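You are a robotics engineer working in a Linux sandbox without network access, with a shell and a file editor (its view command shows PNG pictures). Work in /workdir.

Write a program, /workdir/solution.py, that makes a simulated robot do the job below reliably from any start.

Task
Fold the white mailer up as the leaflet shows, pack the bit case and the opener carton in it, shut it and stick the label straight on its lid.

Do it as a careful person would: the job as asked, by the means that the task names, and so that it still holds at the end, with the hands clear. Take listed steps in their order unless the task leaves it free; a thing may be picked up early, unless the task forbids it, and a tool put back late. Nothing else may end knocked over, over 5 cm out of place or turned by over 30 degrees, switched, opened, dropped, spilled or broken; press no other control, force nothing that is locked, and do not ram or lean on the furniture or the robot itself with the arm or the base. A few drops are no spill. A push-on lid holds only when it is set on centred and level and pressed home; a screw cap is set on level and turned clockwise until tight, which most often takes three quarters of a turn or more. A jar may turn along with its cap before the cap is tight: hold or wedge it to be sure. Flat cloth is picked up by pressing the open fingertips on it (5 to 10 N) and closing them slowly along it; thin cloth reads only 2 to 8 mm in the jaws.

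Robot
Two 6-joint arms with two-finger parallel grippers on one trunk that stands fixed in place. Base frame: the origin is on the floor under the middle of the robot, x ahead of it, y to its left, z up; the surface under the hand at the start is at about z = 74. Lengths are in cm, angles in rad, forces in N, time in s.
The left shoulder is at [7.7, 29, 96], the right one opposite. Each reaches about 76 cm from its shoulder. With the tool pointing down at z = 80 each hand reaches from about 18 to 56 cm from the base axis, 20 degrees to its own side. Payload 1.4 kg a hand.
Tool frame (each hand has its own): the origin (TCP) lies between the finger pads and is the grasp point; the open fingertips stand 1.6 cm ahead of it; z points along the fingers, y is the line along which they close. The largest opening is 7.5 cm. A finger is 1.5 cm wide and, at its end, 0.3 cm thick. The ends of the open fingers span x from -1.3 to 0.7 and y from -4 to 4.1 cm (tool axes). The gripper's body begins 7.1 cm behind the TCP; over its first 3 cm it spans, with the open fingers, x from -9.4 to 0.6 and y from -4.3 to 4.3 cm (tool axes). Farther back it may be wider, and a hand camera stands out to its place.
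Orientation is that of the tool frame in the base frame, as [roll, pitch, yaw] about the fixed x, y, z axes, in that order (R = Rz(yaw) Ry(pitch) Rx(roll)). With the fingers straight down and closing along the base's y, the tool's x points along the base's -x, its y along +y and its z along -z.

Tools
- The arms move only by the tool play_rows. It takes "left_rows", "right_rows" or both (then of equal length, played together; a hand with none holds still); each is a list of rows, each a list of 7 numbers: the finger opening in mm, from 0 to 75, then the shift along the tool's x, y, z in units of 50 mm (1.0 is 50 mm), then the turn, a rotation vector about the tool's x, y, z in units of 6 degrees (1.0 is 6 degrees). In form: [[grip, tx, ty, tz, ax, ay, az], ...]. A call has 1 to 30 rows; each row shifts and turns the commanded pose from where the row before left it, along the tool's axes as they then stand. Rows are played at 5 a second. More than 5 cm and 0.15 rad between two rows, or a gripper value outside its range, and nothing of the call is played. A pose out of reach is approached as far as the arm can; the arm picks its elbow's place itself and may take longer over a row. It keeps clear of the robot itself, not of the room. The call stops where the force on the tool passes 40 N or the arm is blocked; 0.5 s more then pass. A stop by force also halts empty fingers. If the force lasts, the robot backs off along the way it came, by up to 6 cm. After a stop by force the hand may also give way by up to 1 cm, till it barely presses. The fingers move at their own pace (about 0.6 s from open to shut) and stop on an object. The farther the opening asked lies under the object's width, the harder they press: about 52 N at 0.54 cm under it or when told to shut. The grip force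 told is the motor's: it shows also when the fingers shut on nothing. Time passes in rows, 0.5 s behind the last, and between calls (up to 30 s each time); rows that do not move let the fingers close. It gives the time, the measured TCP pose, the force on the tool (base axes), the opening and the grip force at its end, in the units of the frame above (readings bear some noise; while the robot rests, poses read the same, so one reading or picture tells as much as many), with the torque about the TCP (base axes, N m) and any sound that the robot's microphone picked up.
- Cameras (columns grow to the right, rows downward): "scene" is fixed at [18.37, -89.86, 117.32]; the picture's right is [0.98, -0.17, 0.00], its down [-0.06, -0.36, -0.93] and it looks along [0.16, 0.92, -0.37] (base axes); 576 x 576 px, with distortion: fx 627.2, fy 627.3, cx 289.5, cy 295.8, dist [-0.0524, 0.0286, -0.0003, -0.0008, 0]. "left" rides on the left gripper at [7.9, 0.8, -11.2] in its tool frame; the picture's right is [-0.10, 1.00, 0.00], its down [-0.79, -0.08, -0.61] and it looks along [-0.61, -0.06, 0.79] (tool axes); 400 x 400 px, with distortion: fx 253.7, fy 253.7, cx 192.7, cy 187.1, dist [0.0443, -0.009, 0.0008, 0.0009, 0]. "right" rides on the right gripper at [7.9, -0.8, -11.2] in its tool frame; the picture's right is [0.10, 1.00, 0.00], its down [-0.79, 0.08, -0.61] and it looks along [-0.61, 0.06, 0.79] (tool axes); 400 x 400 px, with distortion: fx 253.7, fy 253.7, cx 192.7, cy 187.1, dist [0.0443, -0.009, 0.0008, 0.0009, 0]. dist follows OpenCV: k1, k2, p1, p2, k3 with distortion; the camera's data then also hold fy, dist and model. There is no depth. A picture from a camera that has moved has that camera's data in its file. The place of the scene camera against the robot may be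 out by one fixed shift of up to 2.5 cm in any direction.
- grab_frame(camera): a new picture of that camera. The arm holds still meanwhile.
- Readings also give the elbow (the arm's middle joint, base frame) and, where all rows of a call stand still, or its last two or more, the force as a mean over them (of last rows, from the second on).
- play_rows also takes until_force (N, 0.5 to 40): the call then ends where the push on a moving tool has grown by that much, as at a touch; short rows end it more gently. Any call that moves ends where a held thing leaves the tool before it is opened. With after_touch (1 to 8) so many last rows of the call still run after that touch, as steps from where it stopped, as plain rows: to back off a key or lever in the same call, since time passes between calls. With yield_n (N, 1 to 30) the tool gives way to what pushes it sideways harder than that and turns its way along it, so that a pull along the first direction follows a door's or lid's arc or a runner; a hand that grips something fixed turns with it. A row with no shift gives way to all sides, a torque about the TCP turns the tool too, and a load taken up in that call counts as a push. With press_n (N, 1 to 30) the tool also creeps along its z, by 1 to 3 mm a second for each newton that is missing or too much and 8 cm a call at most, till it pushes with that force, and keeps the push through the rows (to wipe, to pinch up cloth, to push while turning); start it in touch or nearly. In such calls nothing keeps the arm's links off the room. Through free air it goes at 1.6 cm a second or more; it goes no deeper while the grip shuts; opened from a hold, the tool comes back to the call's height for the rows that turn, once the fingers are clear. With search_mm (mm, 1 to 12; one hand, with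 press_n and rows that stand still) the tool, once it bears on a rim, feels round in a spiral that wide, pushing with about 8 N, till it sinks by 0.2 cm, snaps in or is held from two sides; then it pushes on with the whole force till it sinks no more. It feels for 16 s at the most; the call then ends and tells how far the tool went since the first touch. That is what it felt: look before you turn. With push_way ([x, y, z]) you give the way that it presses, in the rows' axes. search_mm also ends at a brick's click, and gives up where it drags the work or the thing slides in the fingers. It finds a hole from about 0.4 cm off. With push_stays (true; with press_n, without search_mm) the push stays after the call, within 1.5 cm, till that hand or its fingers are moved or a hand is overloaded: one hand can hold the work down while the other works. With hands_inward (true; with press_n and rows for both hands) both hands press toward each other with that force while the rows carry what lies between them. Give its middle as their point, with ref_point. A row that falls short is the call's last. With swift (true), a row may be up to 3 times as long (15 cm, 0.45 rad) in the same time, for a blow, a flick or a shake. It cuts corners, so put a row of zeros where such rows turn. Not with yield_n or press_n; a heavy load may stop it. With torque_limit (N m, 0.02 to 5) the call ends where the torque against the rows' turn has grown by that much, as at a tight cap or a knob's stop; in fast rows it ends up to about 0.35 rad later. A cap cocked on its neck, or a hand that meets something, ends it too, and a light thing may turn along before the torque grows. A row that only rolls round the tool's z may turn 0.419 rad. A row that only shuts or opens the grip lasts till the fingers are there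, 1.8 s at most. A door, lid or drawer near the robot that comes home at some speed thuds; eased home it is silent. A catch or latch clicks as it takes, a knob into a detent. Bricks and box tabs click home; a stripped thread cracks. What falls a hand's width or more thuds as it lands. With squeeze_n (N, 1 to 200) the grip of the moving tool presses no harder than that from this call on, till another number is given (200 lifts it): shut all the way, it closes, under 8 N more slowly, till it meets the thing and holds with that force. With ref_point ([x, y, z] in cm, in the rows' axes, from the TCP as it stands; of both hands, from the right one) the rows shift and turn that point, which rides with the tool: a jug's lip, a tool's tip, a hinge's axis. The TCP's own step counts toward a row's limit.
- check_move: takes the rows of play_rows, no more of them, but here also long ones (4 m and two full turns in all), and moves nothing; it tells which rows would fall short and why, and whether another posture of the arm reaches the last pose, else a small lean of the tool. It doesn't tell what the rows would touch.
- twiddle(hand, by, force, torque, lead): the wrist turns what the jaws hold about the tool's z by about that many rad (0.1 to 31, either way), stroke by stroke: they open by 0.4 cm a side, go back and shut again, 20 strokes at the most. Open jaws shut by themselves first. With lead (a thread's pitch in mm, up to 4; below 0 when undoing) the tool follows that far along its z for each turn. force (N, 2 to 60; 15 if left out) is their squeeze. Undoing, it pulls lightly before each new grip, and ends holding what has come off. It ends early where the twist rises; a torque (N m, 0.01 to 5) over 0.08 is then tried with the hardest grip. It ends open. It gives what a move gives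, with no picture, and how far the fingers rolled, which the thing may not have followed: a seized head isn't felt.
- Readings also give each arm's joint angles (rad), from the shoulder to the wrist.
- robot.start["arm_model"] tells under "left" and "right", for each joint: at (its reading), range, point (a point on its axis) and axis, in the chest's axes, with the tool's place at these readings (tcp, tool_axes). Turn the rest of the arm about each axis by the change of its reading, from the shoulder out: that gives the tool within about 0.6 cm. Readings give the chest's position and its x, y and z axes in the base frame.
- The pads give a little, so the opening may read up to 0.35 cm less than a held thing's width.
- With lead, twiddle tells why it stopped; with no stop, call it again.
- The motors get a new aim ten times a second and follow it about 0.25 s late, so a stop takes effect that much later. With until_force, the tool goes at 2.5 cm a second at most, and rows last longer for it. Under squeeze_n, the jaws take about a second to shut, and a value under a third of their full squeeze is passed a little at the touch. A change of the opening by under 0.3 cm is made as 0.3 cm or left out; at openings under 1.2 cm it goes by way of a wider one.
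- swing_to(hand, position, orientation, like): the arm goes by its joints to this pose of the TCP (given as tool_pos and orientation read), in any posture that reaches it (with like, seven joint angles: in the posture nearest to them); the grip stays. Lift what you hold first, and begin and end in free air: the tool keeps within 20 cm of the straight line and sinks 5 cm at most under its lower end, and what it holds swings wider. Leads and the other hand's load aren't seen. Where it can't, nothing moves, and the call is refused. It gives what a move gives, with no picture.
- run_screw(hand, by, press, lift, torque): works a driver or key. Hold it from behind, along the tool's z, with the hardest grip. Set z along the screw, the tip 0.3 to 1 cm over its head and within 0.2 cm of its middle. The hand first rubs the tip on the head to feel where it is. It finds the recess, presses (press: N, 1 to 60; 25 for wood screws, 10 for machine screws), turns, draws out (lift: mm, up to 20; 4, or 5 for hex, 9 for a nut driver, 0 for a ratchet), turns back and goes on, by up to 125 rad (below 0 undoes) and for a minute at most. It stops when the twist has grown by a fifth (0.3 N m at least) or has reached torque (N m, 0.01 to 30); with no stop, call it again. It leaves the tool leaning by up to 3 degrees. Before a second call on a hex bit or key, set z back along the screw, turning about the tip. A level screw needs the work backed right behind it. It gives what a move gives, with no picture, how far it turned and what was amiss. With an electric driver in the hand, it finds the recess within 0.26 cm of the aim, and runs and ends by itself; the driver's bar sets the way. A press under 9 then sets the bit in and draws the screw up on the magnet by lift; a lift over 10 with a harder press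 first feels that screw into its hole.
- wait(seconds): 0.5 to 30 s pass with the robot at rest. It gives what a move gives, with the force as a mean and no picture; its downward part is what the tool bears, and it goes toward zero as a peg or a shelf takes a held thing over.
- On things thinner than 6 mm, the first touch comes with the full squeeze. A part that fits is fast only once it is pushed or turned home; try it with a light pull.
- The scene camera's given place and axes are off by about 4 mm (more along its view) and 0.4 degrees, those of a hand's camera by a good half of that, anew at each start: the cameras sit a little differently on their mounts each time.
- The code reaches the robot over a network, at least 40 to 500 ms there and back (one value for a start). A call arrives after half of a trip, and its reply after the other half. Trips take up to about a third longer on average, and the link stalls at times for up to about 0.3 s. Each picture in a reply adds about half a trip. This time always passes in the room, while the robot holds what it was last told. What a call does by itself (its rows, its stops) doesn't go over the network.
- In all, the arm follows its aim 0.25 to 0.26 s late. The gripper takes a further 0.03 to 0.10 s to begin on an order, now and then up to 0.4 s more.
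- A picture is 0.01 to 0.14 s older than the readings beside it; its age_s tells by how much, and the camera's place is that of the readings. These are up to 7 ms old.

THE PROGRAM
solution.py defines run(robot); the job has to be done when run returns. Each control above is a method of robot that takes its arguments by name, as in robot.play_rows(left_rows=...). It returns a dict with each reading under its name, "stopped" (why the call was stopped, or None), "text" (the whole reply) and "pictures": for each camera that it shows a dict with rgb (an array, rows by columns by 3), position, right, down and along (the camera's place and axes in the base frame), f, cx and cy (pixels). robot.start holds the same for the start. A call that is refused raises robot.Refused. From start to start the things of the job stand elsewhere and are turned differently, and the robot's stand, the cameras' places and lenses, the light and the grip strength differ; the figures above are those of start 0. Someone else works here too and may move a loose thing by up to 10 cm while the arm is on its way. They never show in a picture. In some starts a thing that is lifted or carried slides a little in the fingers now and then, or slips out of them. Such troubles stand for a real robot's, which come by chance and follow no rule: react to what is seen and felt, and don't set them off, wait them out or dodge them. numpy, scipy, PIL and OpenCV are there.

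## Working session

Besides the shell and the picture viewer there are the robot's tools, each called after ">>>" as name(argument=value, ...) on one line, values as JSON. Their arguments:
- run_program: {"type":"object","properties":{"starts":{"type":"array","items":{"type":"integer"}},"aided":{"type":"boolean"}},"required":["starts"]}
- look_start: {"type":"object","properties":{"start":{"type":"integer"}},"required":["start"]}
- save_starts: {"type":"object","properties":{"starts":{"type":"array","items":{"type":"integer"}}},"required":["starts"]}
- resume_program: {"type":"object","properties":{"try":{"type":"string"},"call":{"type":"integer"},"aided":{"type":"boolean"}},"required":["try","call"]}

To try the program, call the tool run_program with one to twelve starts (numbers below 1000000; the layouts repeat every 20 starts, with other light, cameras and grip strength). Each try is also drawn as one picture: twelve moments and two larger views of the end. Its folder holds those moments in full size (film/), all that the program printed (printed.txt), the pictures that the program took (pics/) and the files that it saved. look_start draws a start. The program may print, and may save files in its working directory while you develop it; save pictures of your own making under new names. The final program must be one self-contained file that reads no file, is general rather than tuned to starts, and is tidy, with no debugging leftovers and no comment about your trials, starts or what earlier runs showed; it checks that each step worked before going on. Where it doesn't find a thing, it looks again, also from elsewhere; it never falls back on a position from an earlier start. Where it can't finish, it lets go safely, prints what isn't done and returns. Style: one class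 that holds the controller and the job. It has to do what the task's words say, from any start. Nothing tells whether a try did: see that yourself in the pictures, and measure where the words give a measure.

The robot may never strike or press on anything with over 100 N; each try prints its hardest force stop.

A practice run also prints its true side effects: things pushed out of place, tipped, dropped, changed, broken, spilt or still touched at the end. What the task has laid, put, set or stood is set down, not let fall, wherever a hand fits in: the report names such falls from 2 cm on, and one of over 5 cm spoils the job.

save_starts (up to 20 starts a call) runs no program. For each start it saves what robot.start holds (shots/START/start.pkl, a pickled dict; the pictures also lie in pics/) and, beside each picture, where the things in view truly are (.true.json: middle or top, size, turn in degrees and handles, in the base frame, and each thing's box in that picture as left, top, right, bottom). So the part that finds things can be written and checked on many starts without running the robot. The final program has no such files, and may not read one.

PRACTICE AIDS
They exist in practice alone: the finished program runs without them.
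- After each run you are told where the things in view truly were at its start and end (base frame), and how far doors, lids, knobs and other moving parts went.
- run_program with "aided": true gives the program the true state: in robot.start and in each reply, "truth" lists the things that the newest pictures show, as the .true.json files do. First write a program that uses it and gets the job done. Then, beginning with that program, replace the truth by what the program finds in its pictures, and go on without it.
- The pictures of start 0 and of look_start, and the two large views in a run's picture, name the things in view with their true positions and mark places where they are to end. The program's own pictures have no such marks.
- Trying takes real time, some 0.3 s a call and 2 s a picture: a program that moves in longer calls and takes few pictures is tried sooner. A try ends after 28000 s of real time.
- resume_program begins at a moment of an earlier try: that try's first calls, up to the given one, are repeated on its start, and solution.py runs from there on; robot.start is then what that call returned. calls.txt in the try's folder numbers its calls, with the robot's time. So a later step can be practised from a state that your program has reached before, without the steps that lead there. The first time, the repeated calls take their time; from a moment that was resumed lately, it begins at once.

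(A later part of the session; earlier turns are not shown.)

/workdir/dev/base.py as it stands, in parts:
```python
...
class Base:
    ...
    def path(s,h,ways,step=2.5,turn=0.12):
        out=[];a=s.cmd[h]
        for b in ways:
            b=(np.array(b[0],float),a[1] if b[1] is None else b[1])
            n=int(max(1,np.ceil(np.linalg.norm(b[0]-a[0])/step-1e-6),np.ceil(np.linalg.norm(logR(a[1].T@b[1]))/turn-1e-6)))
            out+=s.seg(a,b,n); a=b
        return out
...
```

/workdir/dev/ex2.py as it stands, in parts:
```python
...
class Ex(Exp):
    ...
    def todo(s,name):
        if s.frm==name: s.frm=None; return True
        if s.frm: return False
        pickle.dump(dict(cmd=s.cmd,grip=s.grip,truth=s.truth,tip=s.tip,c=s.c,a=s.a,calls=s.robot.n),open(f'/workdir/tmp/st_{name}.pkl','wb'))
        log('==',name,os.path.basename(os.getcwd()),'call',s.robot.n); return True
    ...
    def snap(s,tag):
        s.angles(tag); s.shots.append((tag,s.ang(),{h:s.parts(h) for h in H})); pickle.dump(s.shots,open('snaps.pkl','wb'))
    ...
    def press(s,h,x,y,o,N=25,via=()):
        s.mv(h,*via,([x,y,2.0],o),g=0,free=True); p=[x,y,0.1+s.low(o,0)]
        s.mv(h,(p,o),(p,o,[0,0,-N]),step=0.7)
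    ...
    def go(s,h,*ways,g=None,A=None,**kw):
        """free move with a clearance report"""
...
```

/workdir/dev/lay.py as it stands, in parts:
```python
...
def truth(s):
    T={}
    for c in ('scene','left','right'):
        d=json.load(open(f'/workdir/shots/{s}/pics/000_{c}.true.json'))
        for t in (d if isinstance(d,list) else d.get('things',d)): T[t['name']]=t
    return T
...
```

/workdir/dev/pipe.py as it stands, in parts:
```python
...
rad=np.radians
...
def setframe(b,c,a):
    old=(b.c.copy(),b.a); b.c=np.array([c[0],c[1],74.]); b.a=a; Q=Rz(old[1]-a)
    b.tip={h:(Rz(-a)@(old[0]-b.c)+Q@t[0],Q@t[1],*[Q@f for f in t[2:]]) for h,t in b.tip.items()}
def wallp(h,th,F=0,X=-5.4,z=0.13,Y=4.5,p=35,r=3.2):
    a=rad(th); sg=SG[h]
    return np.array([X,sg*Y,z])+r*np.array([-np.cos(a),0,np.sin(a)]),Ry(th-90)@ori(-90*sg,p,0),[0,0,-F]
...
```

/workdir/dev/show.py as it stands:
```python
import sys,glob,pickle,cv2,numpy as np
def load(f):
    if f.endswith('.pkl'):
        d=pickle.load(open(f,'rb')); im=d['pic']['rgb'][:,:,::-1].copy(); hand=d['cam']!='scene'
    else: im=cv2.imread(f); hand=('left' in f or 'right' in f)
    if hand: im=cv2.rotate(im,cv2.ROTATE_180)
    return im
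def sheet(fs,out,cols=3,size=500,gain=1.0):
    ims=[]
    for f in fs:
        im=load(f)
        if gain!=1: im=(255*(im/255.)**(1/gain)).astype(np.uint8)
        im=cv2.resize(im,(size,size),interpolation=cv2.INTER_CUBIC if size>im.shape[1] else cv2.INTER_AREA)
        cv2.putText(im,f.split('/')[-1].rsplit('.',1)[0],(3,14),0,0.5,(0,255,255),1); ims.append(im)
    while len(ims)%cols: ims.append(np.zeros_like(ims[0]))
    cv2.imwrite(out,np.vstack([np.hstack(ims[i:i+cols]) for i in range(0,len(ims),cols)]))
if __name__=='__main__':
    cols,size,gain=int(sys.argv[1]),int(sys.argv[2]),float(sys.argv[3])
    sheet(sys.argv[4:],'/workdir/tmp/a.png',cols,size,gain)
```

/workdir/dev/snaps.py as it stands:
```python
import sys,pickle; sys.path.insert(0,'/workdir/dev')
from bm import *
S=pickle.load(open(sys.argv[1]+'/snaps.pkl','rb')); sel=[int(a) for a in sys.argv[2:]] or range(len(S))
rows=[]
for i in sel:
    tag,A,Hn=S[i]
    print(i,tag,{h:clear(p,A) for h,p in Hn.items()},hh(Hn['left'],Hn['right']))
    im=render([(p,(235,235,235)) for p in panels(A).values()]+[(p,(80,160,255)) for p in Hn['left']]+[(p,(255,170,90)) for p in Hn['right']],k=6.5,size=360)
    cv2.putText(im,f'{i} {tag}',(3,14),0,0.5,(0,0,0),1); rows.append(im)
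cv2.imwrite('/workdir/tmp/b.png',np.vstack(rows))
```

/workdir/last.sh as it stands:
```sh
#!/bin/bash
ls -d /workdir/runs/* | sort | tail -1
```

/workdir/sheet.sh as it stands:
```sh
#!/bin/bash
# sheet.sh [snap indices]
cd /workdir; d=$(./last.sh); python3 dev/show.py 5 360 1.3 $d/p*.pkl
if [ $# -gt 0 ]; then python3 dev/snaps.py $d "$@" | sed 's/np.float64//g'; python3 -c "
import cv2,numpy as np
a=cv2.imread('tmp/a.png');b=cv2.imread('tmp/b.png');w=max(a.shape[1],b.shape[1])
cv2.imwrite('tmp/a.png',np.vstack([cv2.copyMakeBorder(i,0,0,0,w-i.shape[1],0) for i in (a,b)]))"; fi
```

View /workdir/tmp/b.png

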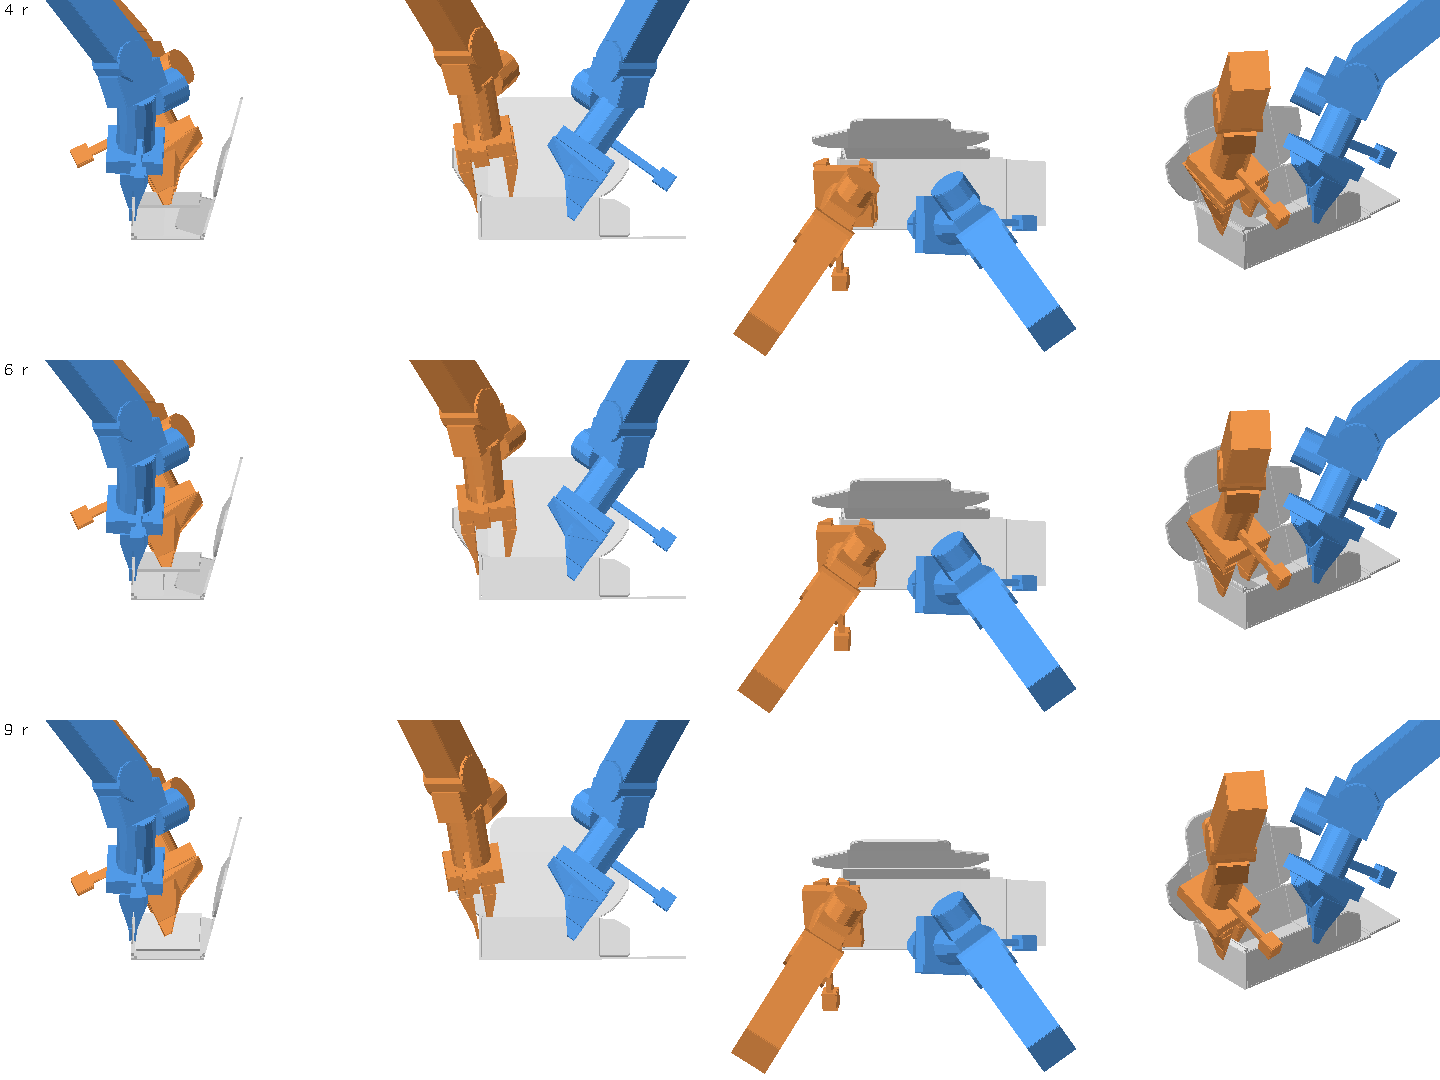

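```bash
cd /workdir; cat > solution.py <<'E'
import sys; sys.path.insert(0,'/workdir/dev')
from pipe import *
def run(robot):
    b=Ex(robot,11,'scoop'); b.quiet=('Lwing',); b.lenient=True; b.todo('scoop'); h=L
    setframe(b,b.truth['white mailer']['centre'],b.truth['white mailer']['yaw']+90)
    o=ori(0,38,0)
    b.go(L,([0,12,11],o),([1.6,9.7,7],o),g=55)
    b.mv(L,[1.6,9.7,1.9],step=1.5); b.snap('around')
    b.mv(L,[1.6,9.0,1.9],g=20,step=1.5); b.snap('half')
    b.mv(L,[1.6,9.0,1.9],g=0,squeeze_n=15); b.snap('pinch'); b.pic(L)
    b.mv(L,[0.6,9.0,1.0],step=0.4); b.snap('drag')
    b.mv(L,[0.2,9.0,0.6],step=0.4); b.snap('drag')
    b.mv(L,[0.5,9.0,0.7],squeeze_n=200); b.snap('hard')
    b.mv(R,wallp(R,90,0),g=60); b.snap('let go'); b.pic(L)
    b.mv(R,wallp(R,90,r=9)); b.snap('away'); b.pic(R)
    b.todo('both')
E
```

```text
(no output)
```

>>> resume_program(try="044_start11", call=48, aided=true)

```text
start 11: the program ran to its end; ended at 131 s after 12 calls; force stops 0; side effects: swap box left back ear is still touched; picture: runs/052_start11/film.png
truly, at the start (base frame, cm): white mailer middle [37.8, 2.7, 74.1], turned -87.0 degrees; bit case middle [37.4, 34.9, 74.9], turned -164.0 degrees; white mailer inside top [38.2, 2.7, 74.3], turned -87.0 degrees; opener carton middle [54.1, 35.6, 74.9], turned -175.0 degrees; label middle [50.2, -30.5, 81.5], turned -74.0 degrees; white mailer left inner wall middle [36.9, 22.1, 74.1], turned to 0.0 degrees (shut 90.0, open 0.0); white mailer left wall top middle [37.0, 18.6, 74.1], turned to 0.0 degrees (shut 90.0, open 0.0); white mailer left outer wall middle [37.2, 15.1, 74.1], turned to -0.0 degrees (shut 90.0, open 0.0); white mailer left front ear middle [28.8, 13.6, 74.1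], turned to -0.0 degrees (shut 90.0, open 0.0); white mailer left back ear middle [45.6, 14.4, 74.1], turned to 0.0 degrees (shut 90.0, open 0.0); white mailer left lid wing middle [54.2, 14.0, 74.1], turned to 0.0 degrees (shut 90.0, open 0.0); white mailer front wall middle [29.3, 2.3, 74.1], turned to 0.0 degrees (shut 90.0, open 0.0); white mailer back wall middle [46.3, 3.1, 74.1], turned to -0.0 degrees (shut 90.0, open 0.0); label feeder middle [54.3, -29.3, 77.7], turned -74.0 degrees; white mailer right inner wall middle [38.7, -16.7, 74.1], turned to 0.0 degrees (shut 90.0, open 0.0); white mailer lid middle [54.7, 3.5, 74.1], turned to -0.0 degrees (shut 90.0, open 0.0)
truly, at the end (base frame, cm): white mailer middle [37.8, 1.8, 74.1], turned -87.0 degrees; bit case middle [37.0, 35.6, 74.9], turned -159.0 degrees; white mailer inside top [38.2, 1.8, 74.3], turned -87.0 degrees; opener carton middle [54.1, 35.6, 74.9], turned -175.0 degrees; label middle [50.2, -30.5, 81.5], turned -74.0 degrees; white mailer left back ear middle [40.9, 11.1, 77.5], turned to 87.0 degrees (shut 90.0, open 0.0); white mailer left outer wall middle [37.2, 14.3, 74.2], turned to 0.3 degrees (shut 90.0, open 0.0); white mailer left front ear middle [31.7, 11.4, 77.9], turned to 67.6 degrees (shut 90.0, open 0.0); white mailer left wall top middle [37.0, 17.7, 74.2], turned to -0.3 degrees (shut 90.0, open 0.0); white mailer front wall middle [30.5, 1.4, 76.6], turned to 50.9 degrees (shut 90.0, open 0.0); white mailer left inner wall middle [36.8, 21.2, 74.2], turned to -0.2 degrees (shut 90.0, open 0.0); white mailer right front ear middle [31.2, -10.0, 76.5], turned to 0.1 degrees (shut 90.0, open 0.0); white mailer left lid wing middle [43.9, 12.6, 85.7], turned to 16.2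 degrees (shut 90.0, open 0.0); white mailer back wall middle [43.7, 2.1, 77.3], turned to 80.5 degrees (shut 90.0, open 0.0); white mailer lid middle [45.1, 2.2, 85.5], turned to 0.3 degrees (shut 90.0, open 0.0); white mailer right outer wall middle [38.5, -10.7, 74.2], turned to 0.4 degrees (shut 90.0, open 0.0)
truly, parts that move: white mailer left inner wall turns from 90 (shut) to 0 (open) degrees: 0 at the start, -0.2 to 0 on the way, -0.2 at the end; white mailer left wall top turns from 90 (shut) to 0 (open) degrees: 0 at the start, -0.3 to 0 on the way, -0.3 at the end; white mailer left outer wall turns from 90 (shut) to 0 (open) degrees: -0 at the start, -0 to 0.3 on the way, 0.3 at the end; white mailer left front ear turns from 90 (shut) to 0 (open) degrees: -0 at the start, -0 to 89.9 on the way, 67.6 at the end; white mailer left back ear turns from 90 (shut) to 0 (open) degrees: 0 at the start, 0 to 90 on the way, 87 at the end; white mailer left lid wing turns from 90 (shut) to 0 (open) degrees: 0 at the start, 0 to 16.2 on the way, 16.2 at the end; white mailer front wall turns from 90 (shut) to 0 (open) degrees: 0 at the start, 0 to 91.1 on the way, 50.9 at the end; white mailer back wall turns from 90 (shut) to 0 (open) degrees: -0 at the start, -0 to 80.5 on the way, 80.5 at the end
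```

```bash
cd /workdir; cat $(./last.sh)/log.txt; ./sheet.sh 2 5
```

```text
[119.2] left tip [1.47 9.72 7.14] err [-0.13  0.02  0.14] [-0.  0. -0.] F [-2.  2.  1.] 5.54
[121.0] left tip [1.64 9.63 1.98] err [ 0.04 -0.07  0.08] [-0.  0. -0.] F [-2.  3.  2.] 5.54
    around front=91 back=74 Lfear=68 Lbear=65 | box [0.  0.  0.1] 0 0
[121.9] left tip [1.73 9.09 1.98] err [0.13 0.09 0.08] [ 0. -0.  0.] F [-2.  3.  0.] 2.05
    half front=91 back=74 Lfear=75 Lbear=76 | box [0.  0.  0.1] 0 0
[123.7] left tip [1.74 9.04 1.98] err [0.14 0.04 0.08] [-0. -0. -0.] F [ 2. -1. -1.] 0.28
    pinch front=91 back=74 Lfear=87 Lbear=88 | box [0.  0.  0.1] 0 0
[125.5] left tip [1.5  8.84 1.74] err [ 0.9  -0.16  0.74] [-0. -2.  0.] F [0. 1. 5.] 0.28
    drag front=91 back=76 Lfear=89 Lbear=90 | box [0.  0.  0.1] 0 0
[126.7] left tip [1.3  8.76 1.47] err [ 1.1  -0.24  0.87] [-0. -3.  0.] F [2. 0. 5.] 0.28
    drag front=91 back=80 Lfear=90 Lbear=90 | box [0.  0.  0.1] 0 0
[127.6] left tip [1.4  8.97 1.46] err [ 0.9  -0.03  0.76] [-0. -3.  0.] F [-1.  0.  2.] 0.28
    hard front=91 back=80 Lfear=90 Lbear=90 | box [0.  0.  0.1] 0 0
[129.0] right tip [-5.65 -4.39  3.33] err [-0.25  0.11  0.  ] [0. 0. 1.] F [ 1. -0. -1.] 6.0
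    let go front=53 back=80 Lfear=68 Lbear=87 | box [ 0.5 -0.3  0.2] 3 0
[130.7] right tip [-5.42 -4.2   9.02] err [-0.02  0.3  -0.11] [ 0. -0.  0.] F [ 0.  0. -3.] 6.0
    away front=51 back=80 Lfear=68 Lbear=87 | box [ 0.5 -0.3  0.1] 3 0
== both 052_start11 call 60
2 pinch {'left': {'Lfear': ('mid', (-0.2)), 'Lbear': ('tip', (-0.1))}, 'right': {'front': ('tip', (-0.1))}} ((5.1), 'body', 'body')
5 hard {'left': {'base': ('tip', (0.6)), 'Lfear': ('mid', (-0.0)), 'Lbear': ('tip', (-0.0)), 'Louter': ('tip', (0.5))}, 'right': {'front': ('tip', (-0.1))}} ((5.2), 'body', 'body')
```

View /workdir/tmp/a.png

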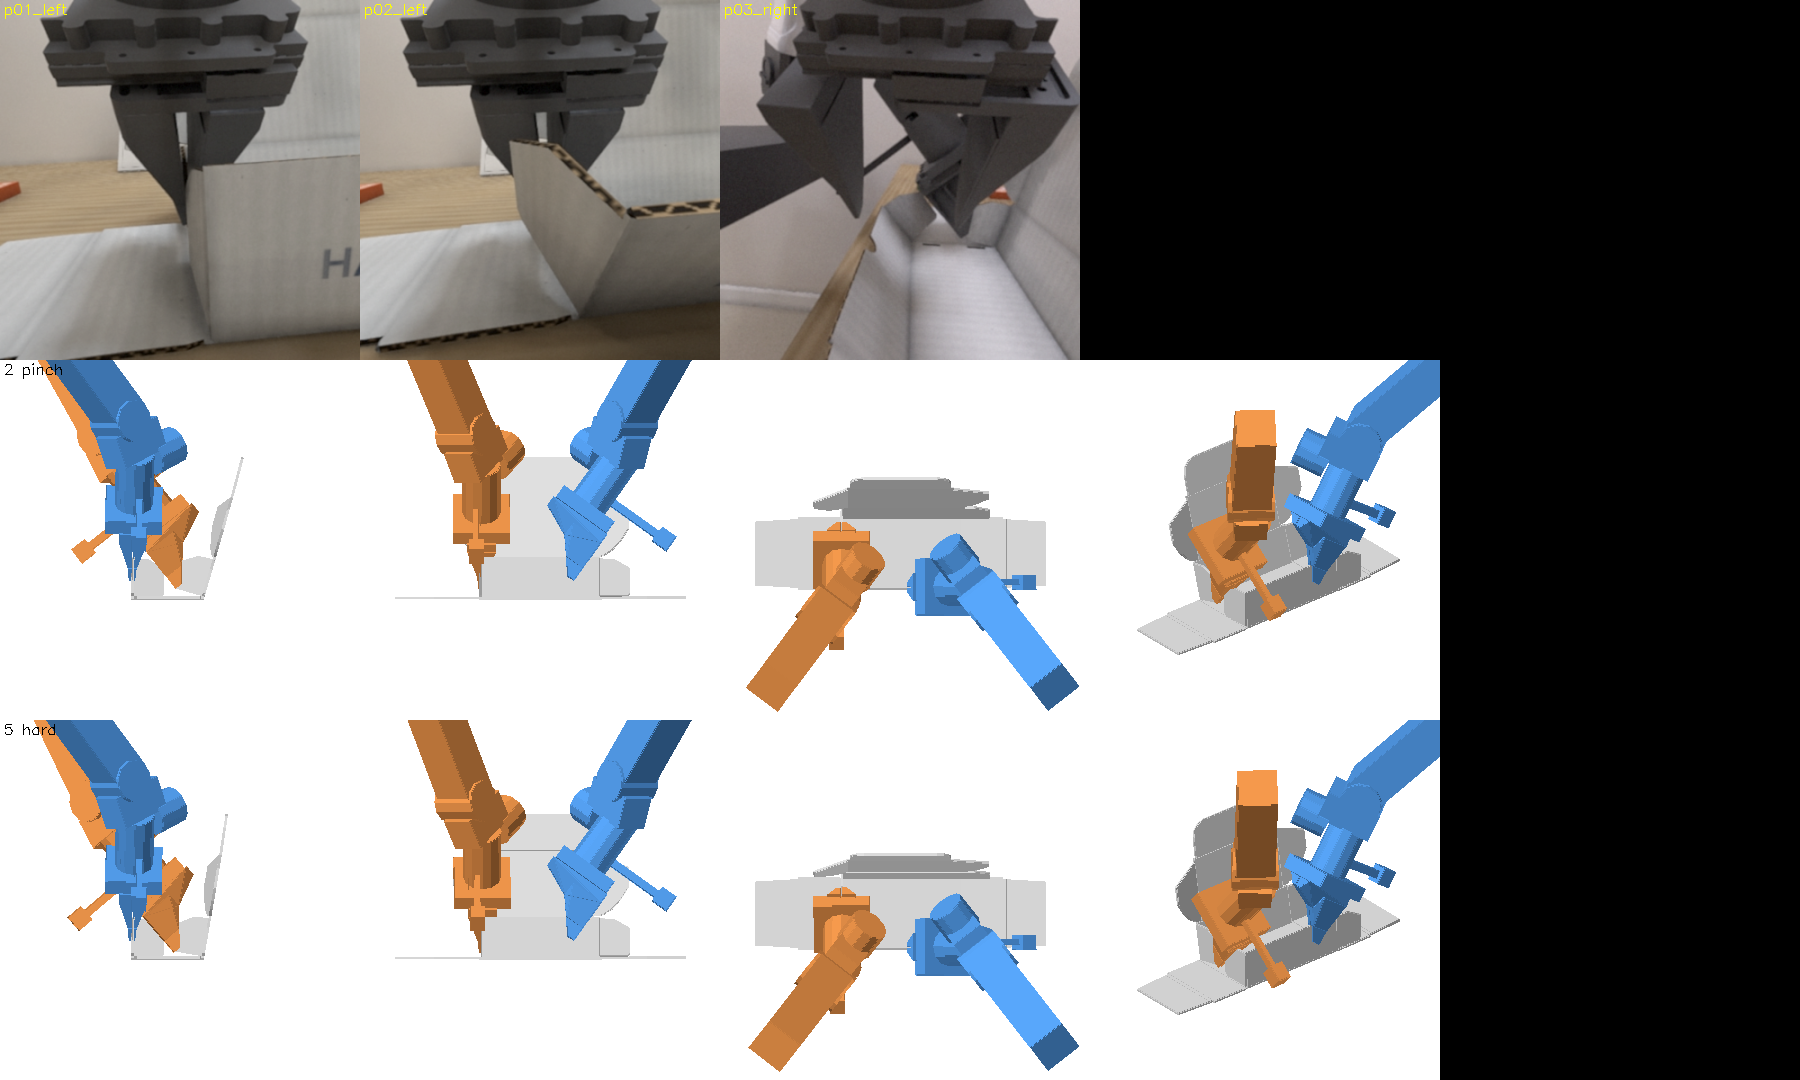

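```bash
cd /workdir; cat dev/chk.py | head -60; cat > tmp/t1.py <<'E'
import sys,os; sys.path.insert(0,'/workdir/dev'); os.chdir('/workdir/tmp')
from pipe import *
def m(h,c,p,o):
    q,mm=aik(h,np.array([c[0],c[1],74])+p-o@[0,0,1.6],o); return round(np.degrees(mm))
for c in ((26,2),(29,2),(32,2),(29,8),(29,-4)):
    print(c)
    print(' roll',[[m(L,c,np.array([9.,9,3]),ori(y,p,0)) for y in (0,30,64)] for p in (-15,-20,-25,-30)])
    print(' revD',[[m(R,c,*wallp(R,th,0,5.4-10.8*np.cos(rad(t)),0.13+10.8*np.sin(rad(t)))[:2]) for th in (90,100,110,120,130)] for t in (45,67,85)])
    print(' roof',[[m(R,c,np.array([10.,-3,11]),ori(y,p,r)) for y,p,r in ((0,20,0),(0,35,10),(45,35,0),(90,35,0),(90,35,-20))]])
E
python3 tmp/t1.py
```

```text
from plan import *
rad=np.radians
def reach(h,tip,o,box):
    Q=Rz(box[2]); R_=Q@o; p=np.array([box[0],box[1],74.])+Q@np.array(tip,float)-R_@[0,0,1.6]
    return aik(h,p,R_)
def fin(p,R_,side,g): return np.array(p,float)-R_@[0,side*g/20,0]
def table(h,poses,boxes):
    for box in boxes:
        print('  ',box,''.join(f'{np.degrees(reach(h,t,o,box)[1]):4.0f}' for t,o in poses))
def rep(h,tip,o,g,A,touch=(),oth=None,box=(35,0,0)):
    a=Hand(h,tip,o,g,box); X=cloud(A,touch); X=X[X[:,2]>0.3]
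    d=a.dist(X) if len(X) else (9,''); out=f'reach {np.degrees(a.m):.0f} {a.world()[1]} {a.world()[0]:.1f} box-{d[1]} {d[0]-.13:.1f}'
    if touch: d=a.dist(cloud(A,[n for n in PAN if n not in touch]),(0,1,2,3,4,5)); out+=f' own-{d[1]} {d[0]:.1f}'
    if oth: d=a.dist(np.vstack(Hand(*oth,box).P)); out+=f' hand-{d[1]} {d[0]:.1f}'
    return out
(26, 2)
 roll [[28, 37, 36], [21, 33, 39], [14, 28, 41], [6, 23, 44]]
 revD [[40, 48, 50, 43, 32], [49, 54, 44, 32, 20], [56, 48, 37, 24, 11]]
 roof [[45, 56, 56, 61, 49]]
(29, 2)
 roll [[22, 32, 37], [14, 27, 40], [6, 22, 42], [-4, 16, 45]]
 revD [[45, 54, 49, 38, 25], [55, 50, 39, 27, 13], [56, 45, 32, 18, 3]]
 roof [[44, 61, 62, 57, 54]]
(32, 2)
 roll [[15, 26, 39], [5, 21, 41], [-9, 15, 41], [-21, 8, 40]]
 revD [[51, 55, 44, 32, 18], [58, 47, 34, 20, 5], [53, 40, 26, 11, -9]]
 roof [[41, 67, 68, 53, 61]]
(29, 8)
 roll [[26, 33, 47], [18, 28, 46], [11, 22, 43], [2, 16, 41]]
 revD [[55, 59, 51, 41, 29], [63, 53, 42, 30, 16], [57, 46, 34, 20, 3]]
 roof [[35, 68, 72, 57, 65]]
(29, -4)
 roll [[16, 29, 29], [7, 25, 31], [-5, 20, 33], [-19, 15, 35]]
 revD [[38, 47, 44, 32, 19], [48, 46, 34, 21, 8], [52, 40, 27, 14, 0]]
 roof [[50, 51, 52, 55, 46]]
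```

```bash
cd /workdir; cat >> dev/pipe.py <<'E'
def lean(h,t,f,F=0,r=3.2,dz=0):
    return wallp(h,t+f,F,5.4-10.8*np.cos(rad(t)),0.13+dz+10.8*np.sin(rad(t)),r=r)
def roofpt(t,f,r=4.3,off=0.13):
    a=rad(t+f); return np.array([5.4-10.8*np.cos(rad(t))-r*np.cos(a)-off*np.sin(a),0,0.13+10.8*np.sin(rad(t))+r*np.sin(a)-off*np.cos(a)])
def sidej(b,h,P1,P2,z=3,pitch=-22):
    """(depth,Y) of the inner faces of the inner and the outer fingertip, box on its back"""
    sg=SG[h]; d=np.subtract(P2,P1); c=np.add(P1,P2)/2; y=np.degrees(np.arctan2(-d[0],d[1]))
    return ([5.3+c[0],sg*c[1],z],ori(sg*y,pitch*np.clip(1-y/90,0,1),0)),10*np.hypot(*d)
E
cat > solution.py <<'E'
import sys; sys.path.insert(0,'/workdir/dev')
from pipe import *
def run(robot):
    b=Ex(robot,11,'tapped'); b.quiet=('Lwing',); b.lenient=True; b.todo('tapped'); h=L
    setframe(b,b.truth['white mailer']['centre'],1)
    b.go(L,([6,24,16],ori(-30,25,-10)))
    b.mv(R,lean(R,0,80,5),lean(R,10,72),lean(R,30,62),step=1.5); b.snap('30')
    setframe(b,(28.5,2),0)
    b.mv(R,lean(R,45,58),lean(R,68,52),step=1.5); b.snap('68')
    b.go(L,([19,14,12],ori(-20,15,-15)),g=0); b.press(L,18,5,ori(-20,15,-15),N=12); b.snap('held')
    b.mv(R,lean(R,68,52),g=30); b.mv(R,lean(R,68,52,r=8.5),step=1.5); b.snap('free')
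    o=ori(60,25,0); P=lambda t,f,**k:roofpt(t,f,**k)+[-0.3,-3.5,0.25]
    b.mv(R,(P(68,52,r=9,off=3),o),g=0); b.mv(R,P(68,52,off=2)); b.snap('behind')
    b.mv(R,(P(72,60),o),(P(80,70),o),(P(86,80),o),step=1); b.snap('80')
    b.mv(R,(P(92,90),o),(P(93,92),o,[0,0,-14]),step=0.7); b.snap('roof'); b.pic('scene')
    b.mv(L,[19,9,6]); b.mv(L,([19,12,10],ori(40,0,0)),free=True); b.snap('left'); b.pic(L)
    b.todo('roof')
E
```

```text
(no output)
```

>>> resume_program(try="049_start11", call=78, aided=true)

```text
start 11: the program ran to its end; ended at 196 s after 16 calls; force stops 0; side effects: swap box front is still touched; picture: runs/053_start11/film.png
truly, at the start (base frame, cm): white mailer middle [37.8, 2.7, 74.1], turned -87.0 degrees; bit case middle [37.4, 34.9, 74.9], turned -164.0 degrees; white mailer inside top [38.2, 2.7, 74.3], turned -87.0 degrees; opener carton middle [54.1, 35.6, 74.9], turned -175.0 degrees; label middle [50.2, -30.5, 81.5], turned -74.0 degrees; white mailer left inner wall middle [36.9, 22.1, 74.1], turned to 0.0 degrees (shut 90.0, open 0.0); white mailer left wall top middle [37.0, 18.6, 74.1], turned to 0.0 degrees (shut 90.0, open 0.0); white mailer left outer wall middle [37.2, 15.1, 74.1], turned to -0.0 degrees (shut 90.0, open 0.0); white mailer left front ear middle [28.8, 13.6, 74.1], turned to -0.0 degrees (shut 90.0, open 0.0); white mailer left back ear middle [45.6, 14.4, 74.1], turned to 0.0 degrees (shut 90.0, open 0.0); white mailer left lid wing middle [54.2, 14.0, 74.1], turned to 0.0 degrees (shut 90.0, open 0.0); white mailer front wall middle [29.3, 2.3, 74.1], turned to 0.0 degrees (shut 90.0, open 0.0); white mailer back wall middle [46.3, 3.1, 74.1], turned to -0.0 degrees (shut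 90.0, open 0.0); label feeder middle [54.3, -29.3, 77.7], turned -74.0 degrees; white mailer right inner wall middle [38.7, -16.7, 74.1], turned to 0.0 degrees (shut 90.0, open 0.0); white mailer lid middle [54.7, 3.5, 74.1], turned to -0.0 degrees (shut 90.0, open 0.0)
truly, at the end (base frame, cm): white mailer middle [32.6, 0.9, 79.5], turned -84.0 degrees; bit case middle [37.0, 35.6, 74.9], turned -159.0 degrees; white mailer inside top [32.8, 0.9, 79.1], turned -84.0 degrees; opener carton middle [54.1, 35.6, 74.9], turned -175.0 degrees; label middle [50.2, -30.5, 81.5], turned -74.0 degrees; white mailer front wall middle [36.0, 1.3, 84.6], turned to 92.6 degrees (shut 90.0, open 0.0); white mailer right front ear middle [37.1, -10.1, 84.6], turned to 0.1 degrees (shut 90.0, open 0.0); white mailer right outer wall middle [34.0, -11.5, 79.5], turned to 0.5 degrees (shut 90.0, open 0.0); white mailer left lid wing middle [42.7, 12.6, 74.4], turned to 7.0 degrees (shut 90.0, open 0.0); white mailer back wall middle [35.5, 1.2, 74.1], turned to 92.9 degrees (shut 90.0, open 0.0); white mailer lid middle [43.8, 2.1, 74.2], turned to 0.0 degrees (shut 90.0, open 0.0); white mailer right wall top middle [34.5, -15.0, 79.5], turned to -0.0 degrees (shut 90.0, open 0.0); white mailer right lid wing middle [45.0, -8.3, 74.2], turned to 0.0 degrees (shut 90.0, open 0.0); white mailer left inner wall middle [34.2, 17.8, 79.4], turned to 50.7 degrees (shut 90.0, open 0.0); white mailer tuck flap middle [51.8, 3.0, 74.2], turned to 0.0 degrees (shut 90.0, open 0.0); white mailer left outer wall middle [31.2, 13.3, 79.5], turned to -0.1 degrees (shut 90.0, open 0.0)
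truly, parts that move: white mailer left inner wall turns from 90 (shut) to 0 (open) degrees: 0 at the start, 0 to 66.8 on the way, 50.7 at the end; white mailer left wall top turns from 90 (shut) to 0 (open) degrees: 0 at the start, 0 to 42.8 on the way, 42.8 at the end; white mailer left outer wall turns from 90 (shut) to 0 (open) degrees: -0 at the start, -0.1 to 45.8 on the way, -0.1 at the end; white mailer left front ear turns from 90 (shut) to 0 (open) degrees: -0 at the start, -0 to 87.8 on the way, 87.7 at the end; white mailer left back ear turns from 90 (shut) to 0 (open) degrees: 0 at the start, 0 to 73.3 on the way, 61 at the end; white mailer left lid wing turns from 90 (shut) to 0 (open) degrees: 0 at the start, 0 to 7 on the way, 7 at the end; white mailer front wall turns from 90 (shut) to 0 (open) degrees: 0 at the start, 0 to 92.7 on the way, 92.6 at the end; white mailer back wall turns from 90 (shut) to 0 (open) degrees: -0 at the start, -0 to 92.9 on the way, 92.9 at the end
```

```bash
cd /workdir; cat $(./last.sh)/log.txt; ./sheet.sh
```

```text
[169.4] left tip [ 6.14 23.91 16.07] err [ 0.14 -0.09  0.07] [-0. -0. -1.] F [-3. -1. -2.] 4.51
[172.0] right tip [-3.5  -4.44  8.95] err [0.34 0.06 0.22] [ 1. -1.  0.] F [-3. -2. -0.] 0.23
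    30 front=60 back=71 Lfear=68 Lbear=73? Louter=43 Ltop=31 Linner=51 | box [1.   0.08 2.9 ] 0 31
[174.5] right tip [ 3.06 -4.46 12.95] err [0.1  0.04 0.03] [ 0. -1. -0.] F [-4. -1.  1.] 0.23
    68 front=52 back=68 Lfear=68 Lbear=73? Louter=43 Ltop=31 Linner=51 | box [3.5 0.1 5.2] 0 67
[176.3] left tip [19.24 13.9  12.19] err [ 0.24 -0.1   0.19] [-0. -0. -0.] F [-7.  1. -2.] 0.0
[178.3] left tip [17.76  4.98  2.03] err [-0.24 -0.02  0.03] [-0.  0. -0.] F [-3.  2.  2.] 0.0
[180.2] left tip [17.71  5.39 -0.01] err [-0.29  0.39 -0.34] [ 1.  0. -0.] F [ 1.  1. 14.] 0.0
    held front=52 back=68 Lfear=68? Lbear=66 Louter=45 Ltop=39 Linner=61 | box [ 3.2 -0.1  5.2] 1 68
[181.3] right tip [ 2.99 -4.51 12.95] err [ 0.03 -0.01  0.03] [ 0. -0.  0.] F [-3. -2.  0.] 3.04
[182.9] right tip [ 5.61 -4.51 17.44] err [ 0.   -0.01 -0.07] [ 0.  0. -0.] F [-5. -2. -1.] 3.04
    free front=52 back=67 Lfear=68? Lbear=66 Louter=46 Ltop=37 Linner=60 | box [ 3.1 -0.1  5.2] 1 67
[185.0] right tip [ 2.95 -3.69 19.71] err [-0.01 -0.19  0.02] [0. 0. 0.] F [3. 2. 1.] 0.0
[186.2] right tip [ 1.41 -3.61 15.22] err [-0.06 -0.11  0.1 ] [ 0. -0.  0.] F [ 1. -0.  1.] 0.0
    behind front=52 back=67 Lfear=68 Lbear=66 Louter=46 Ltop=37 Linner=60 | box [ 3.1 -0.1  5.1] 1 67
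[188.7] right tip [ 7.56 -3.78 12.37] err [-0.93 -0.28  0.05] [ 0.  2. -0.] F [-4. -2.  2.] 0.0
    80 front=88 back=71 Lfear=83 Lbear=65 Louter=40 Ltop=43 Linner=62 | box [ 3.7 -0.4  5.3] 2 71
[190.7] right tip [10.32 -3.59 10.82] err [ 0.36 -0.09 -0.1 ] [ 0. -1. -0.] F [-1. -3. 14.] 0.0
    roof front=93 back=86 Lfear=88 Lbear=62 Louter=13 Ltop=43? Linner=66 | box [ 5.  -0.4  5.5] 2 86
[192.3] left tip [19.08  9.22  5.55] err [ 0.08  0.22 -0.45] [0. 0. 1.] F [ 0. -1. -2.] 0.0
[195.3] left tip [18.89 11.89 10.1 ] err [-0.11 -0.11  0.1 ] [-0. -0.  0.] F [-7.  2. -1.] 0.0
    left front=93 back=93 Lfear=88 Lbear=61 Louter=12? Ltop=43? Linner=51 | box [ 4.1 -1.1  5.5] 6 93
== roof 053_start11 call 94
```

View /workdir/tmp/a.png

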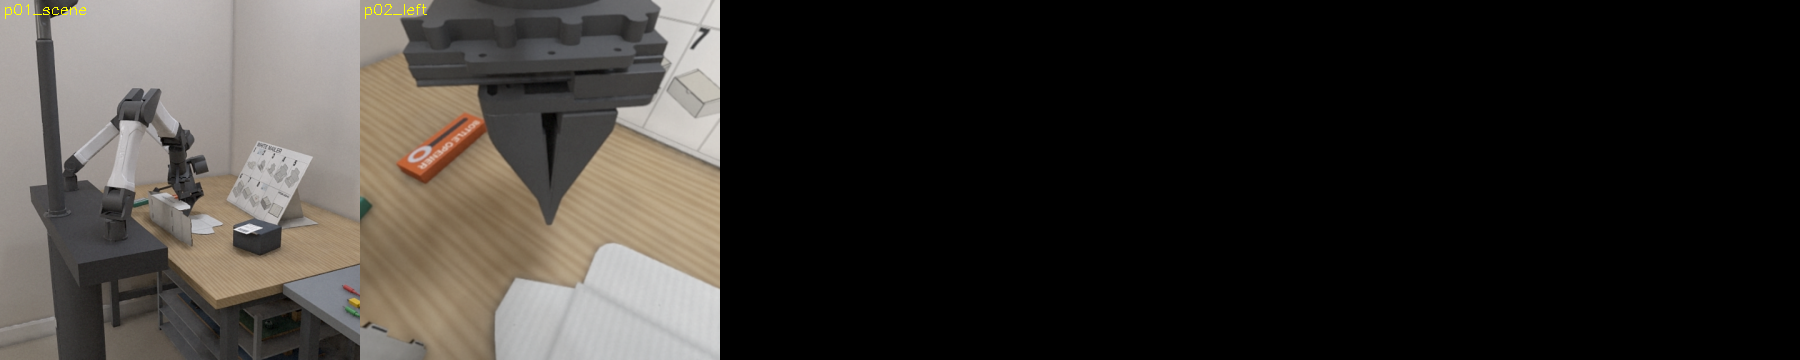

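```bash
cd /workdir; cat runs/044_start11/log.txt | cut -c1-200; grep -h "ear turns" -o runs/044_start11/* 2>/dev/null | head -2; ls runs/044_start11; grep -ho "[LR][fb]ear=1[0-9][0-9]" runs/*/log.txt | sort | uniq -c | tail -20
```

```text
   near {'Lbear': (-0.4, 'mid', array([ 8., 12.,  3.]))}
[91.9] left tip [ 9.23 12.61  2.41] err [ 0.89  0.6  -0.17] [ 2. -2.  2.] F [1. 5. 3.] 0.0
[95.7] left tip [2.23 7.16 3.87] err [-0.53 -0.1   0.05] [-0.  1. -1.] F [-0.  0. -3.] 0.0
    bear front=91 back=76 Lbear=115 Lwing=16 | box [ 0.  -0.1  0.1] 0 0
[102.1] left tip [ 2.99 15.32  6.66] err [-0.42 -0.23 -0.09] [-0.  1. -0.] F [-1. -1. -4.] 0.0
      rel front=91 back=74 Lbear=65 Lwing=16 | box [ 0.  -0.1  0.1] 0 0
[106.2] left tip [-7.54 11.81  3.81] err [-0.4  -0.19  0.28] [-1. -0. -1.] F [-0.  0.  3.] 0.0
[108.6] left tip [-2.35  7.69  3.69] err [0.04 0.43 0.16] [0. 0. 0.] F [ 2.  1. -1.] 0.0
    fear front=91 back=74 Lfear=119 Lbear=65 Lwing=16 | box [0.  0.  0.1] 0 0
[115.0] left tip [-2.98 15.7   7.37] err [ 0.05  0.15 -0.16] [0. 0. 0.] F [-1. -0. -3.] 0.0
      rel front=91 back=74 Lfear=68 Lbear=65 Lwing=16? | box [0.  0.  0.1] 0 0
== scoop 044_start11 call 48
calls.pkl
calls.txt
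film
film.png
log.txt
p01_scene.pkl
pics
printed.txt
snaps.pkl
solution.py
      1 Lbear=100
      1 Lbear=101
      1 Lbear=102
      1 Lbear=104
      2 Lbear=106
      4 Lbear=110
      1 Lbear=113
      2 Lbear=114
      1 Lbear=115
      1 Lfear=102
      1 Lfear=104
      4 Lfear=110
      2 Lfear=114
      1 Lfear=119
```

```bash
cd /workdir; cat > solution.py <<'E'
import sys; sys.path.insert(0,'/workdir/dev')
from pipe import *
def run(robot):
    b=Ex(robot,11,'tapped'); b.quiet=('Lwing',); b.lenient=True; b.todo('tapped'); h=L
    setframe(b,b.truth['white mailer']['centre'],1)
    b.go(L,([6,24,16],ori(-30,25,-10)))
    b.mv(R,lean(R,0,80,5),lean(R,10,72),lean(R,30,62),step=1.5)
    setframe(b,(27.5,2),0)
    b.mv(R,lean(R,45,58),lean(R,68,52),step=1.5); b.snap('68')
    o=ori(-75,25,0)
    b.go(L,([21,14,12],o),([21,5,6],o),g=0); b.press(L,21,3,o,N=20); b.snap('held')
    b.mv(R,lean(R,68,52),g=30); b.mv(R,lean(R,68,52,r=8.5),step=1.5); b.snap('free')
    o=ori(10,25,0); P=lambda t,f,**k:roofpt(t,f,**k)+[-0.3,-3.5,0.25]
    b.mv(R,(P(68,52,r=9,off=3),o),g=60); b.mv(R,P(68,52,off=2)); b.snap('behind')
    b.mv(R,(P(72,60),o),(P(80,70),o),(P(86,80),o),step=1); b.snap('80')
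    b.mv(R,(P(92,90),o),(P(93,92),o,[0,0,-18]),step=0.7); b.snap('roof'); b.pic('scene')
    b.mv(L,[21,3,4]); b.mv(L,([22,12,7],ori(-30,10,0)),([20,18,5],ori(50,0,0)),free=True,g=70); b.snap('left'); b.pic(L)
    b.todo('roof')
    m=b.truth['back wall']; a=b.truth['white mailer']['yaw']+90; setframe(b,np.array(m['centre'])-Rz(a)@[8.56,0,0],a)
    for P1,P2 in (((11.5,11),(5,15.5)),((9.6,10.4),(4.4,13.2)),((8.4,8.2),(4.3,11.2)),((7.2,5.8),(4.4,9.6)),((5.4,5.4),(4.2,9.5)),((3.8,6.3),(3.6,9.5)),((3.3,7.6),(3.3,9.5)),((3.2,8.5),(3.2,9.4))):
        w,g=sidej(b,L,P1,P2); b.mv(L,w,g=min(g,75),step=0.8); b.snap('r')
    b.mv(L,w,g=0); b.snap('squeeze'); b.pic(L)
    b.mv(L,w,g=40); b.snap('open')
    b.todo('click')
E
```

```text
(no output)
```

>>> resume_program(try="049_start11", call=78, aided=true)

```text
start 11: the program ran to its end; ended at 216 s after 27 calls; force stops 0; side effects: swap box front is still touched; swap box left inner is still touched; picture: runs/054_start11/film.png
truly, at the start (base frame, cm): white mailer middle [37.8, 2.7, 74.1], turned -87.0 degrees; bit case middle [37.4, 34.9, 74.9], turned -164.0 degrees; white mailer inside top [38.2, 2.7, 74.3], turned -87.0 degrees; opener carton middle [54.1, 35.6, 74.9], turned -175.0 degrees; label middle [50.2, -30.5, 81.5], turned -74.0 degrees; white mailer left inner wall middle [36.9, 22.1, 74.1], turned to 0.0 degrees (shut 90.0, open 0.0); white mailer left wall top middle [37.0, 18.6, 74.1], turned to 0.0 degrees (shut 90.0, open 0.0); white mailer left outer wall middle [37.2, 15.1, 74.1], turned to -0.0 degrees (shut 90.0, open 0.0); white mailer left front ear middle [28.8, 13.6, 74.1], turned to -0.0 degrees (shut 90.0, open 0.0); white mailer left back ear middle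 [45.6, 14.4, 74.1], turned to 0.0 degrees (shut 90.0, open 0.0); white mailer left lid wing middle [54.2, 14.0, 74.1], turned to 0.0 degrees (shut 90.0, open 0.0); white mailer front wall middle [29.3, 2.3, 74.1], turned to 0.0 degrees (shut 90.0, open 0.0); white mailer back wall middle [46.3, 3.1, 74.1], turned to -0.0 degrees (shut 90.0, open 0.0); label feeder middle [54.3, -29.3, 77.7], turned -74.0 degrees; white mailer right inner wall middle [38.7, -16.7, 74.1], turned to 0.0 degrees (shut 90.0, open 0.0); white mailer lid middle [54.7, 3.5, 74.1], turned to -0.0 degrees (shut 90.0, open 0.0)
truly, at the end (base frame, cm): white mailer middle [32.8, 1.8, 79.7], turned -85.0 degrees; bit case middle [37.0, 35.6, 74.9], turned -159.0 degrees; white mailer inside top [32.9, 1.8, 79.3], turned -85.0 degrees; opener carton middle [54.1, 35.6, 74.9], turned -175.0 degrees; label middle [50.2, -30.5, 81.5], turned -74.0 degrees; white mailer left inner wall middle [38.5, 10.6, 79.5], turned to 67.6 degrees (shut 90.0, open 0.0); white mailer left wall top middle [38.0, 13.8, 79.5], turned to 45.2 degrees (shut 90.0, open 0.0); white mailer front wall middle [36.1, 2.0, 84.8], turned to 92.6 degrees (shut 90.0, open 0.0); white mailer left back ear middle [34.8, 11.1, 76.8], turned to 88.7 degrees (shut 90.0, open 0.0); white mailer left lid wing middle [43.2, 13.3, 74.6], turned to 5.3 degrees (shut 90.0, open 0.0); white mailer left outer wall middle [34.8, 12.5, 79.7], turned to 68.0 degrees (shut 90.0, open 0.0); white mailer left front ear middle [35.1, 11.1, 82.5], turned to 88.7 degrees (shut 90.0, open 0.0); white mailer right front ear middle [36.9, -9.3, 84.7], turned to 0.1 degrees (shut 90.0, open 0.0); white mailer lid middle [44.0, 2.8, 74.2], turned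 to 0.4 degrees (shut 90.0, open 0.0); white mailer back wall middle [35.6, 2.1, 74.3], turned to 92.5 degrees (shut 90.0, open 0.0); white mailer right outer wall middle [33.6, -10.6, 79.6], turned to -3.0 degrees (shut 90.0, open 0.0)
truly, parts that move: white mailer left inner wall turns from 90 (shut) to 0 (open) degrees: 0 at the start, 0 to 67.6 on the way, 67.6 at the end; white mailer left wall top turns from 90 (shut) to 0 (open) degrees: 0 at the start, 0 to 52.8 on the way, 45.2 at the end; white mailer left outer wall turns from 90 (shut) to 0 (open) degrees: -0 at the start, -0 to 68 on the way, 68 at the end; white mailer left front ear turns from 90 (shut) to 0 (open) degrees: -0 at the start, -0 to 88.7 on the way, 88.7 at the end; white mailer left back ear turns from 90 (shut) to 0 (open) degrees: 0 at the start, 0 to 88.7 on the way, 88.7 at the end; white mailer left lid wing turns from 90 (shut) to 0 (open) degrees: 0 at the start, -2.1 to 7 on the way, 5.3 at the end; white mailer front wall turns from 90 (shut) to 0 (open) degrees: 0 at the start, 0 to 92.7 on the way, 92.6 at the end; white mailer back wall turns from 90 (shut) to 0 (open) degrees: -0 at the start, -0 to 92.6 on the way, 92.5 at the end
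```

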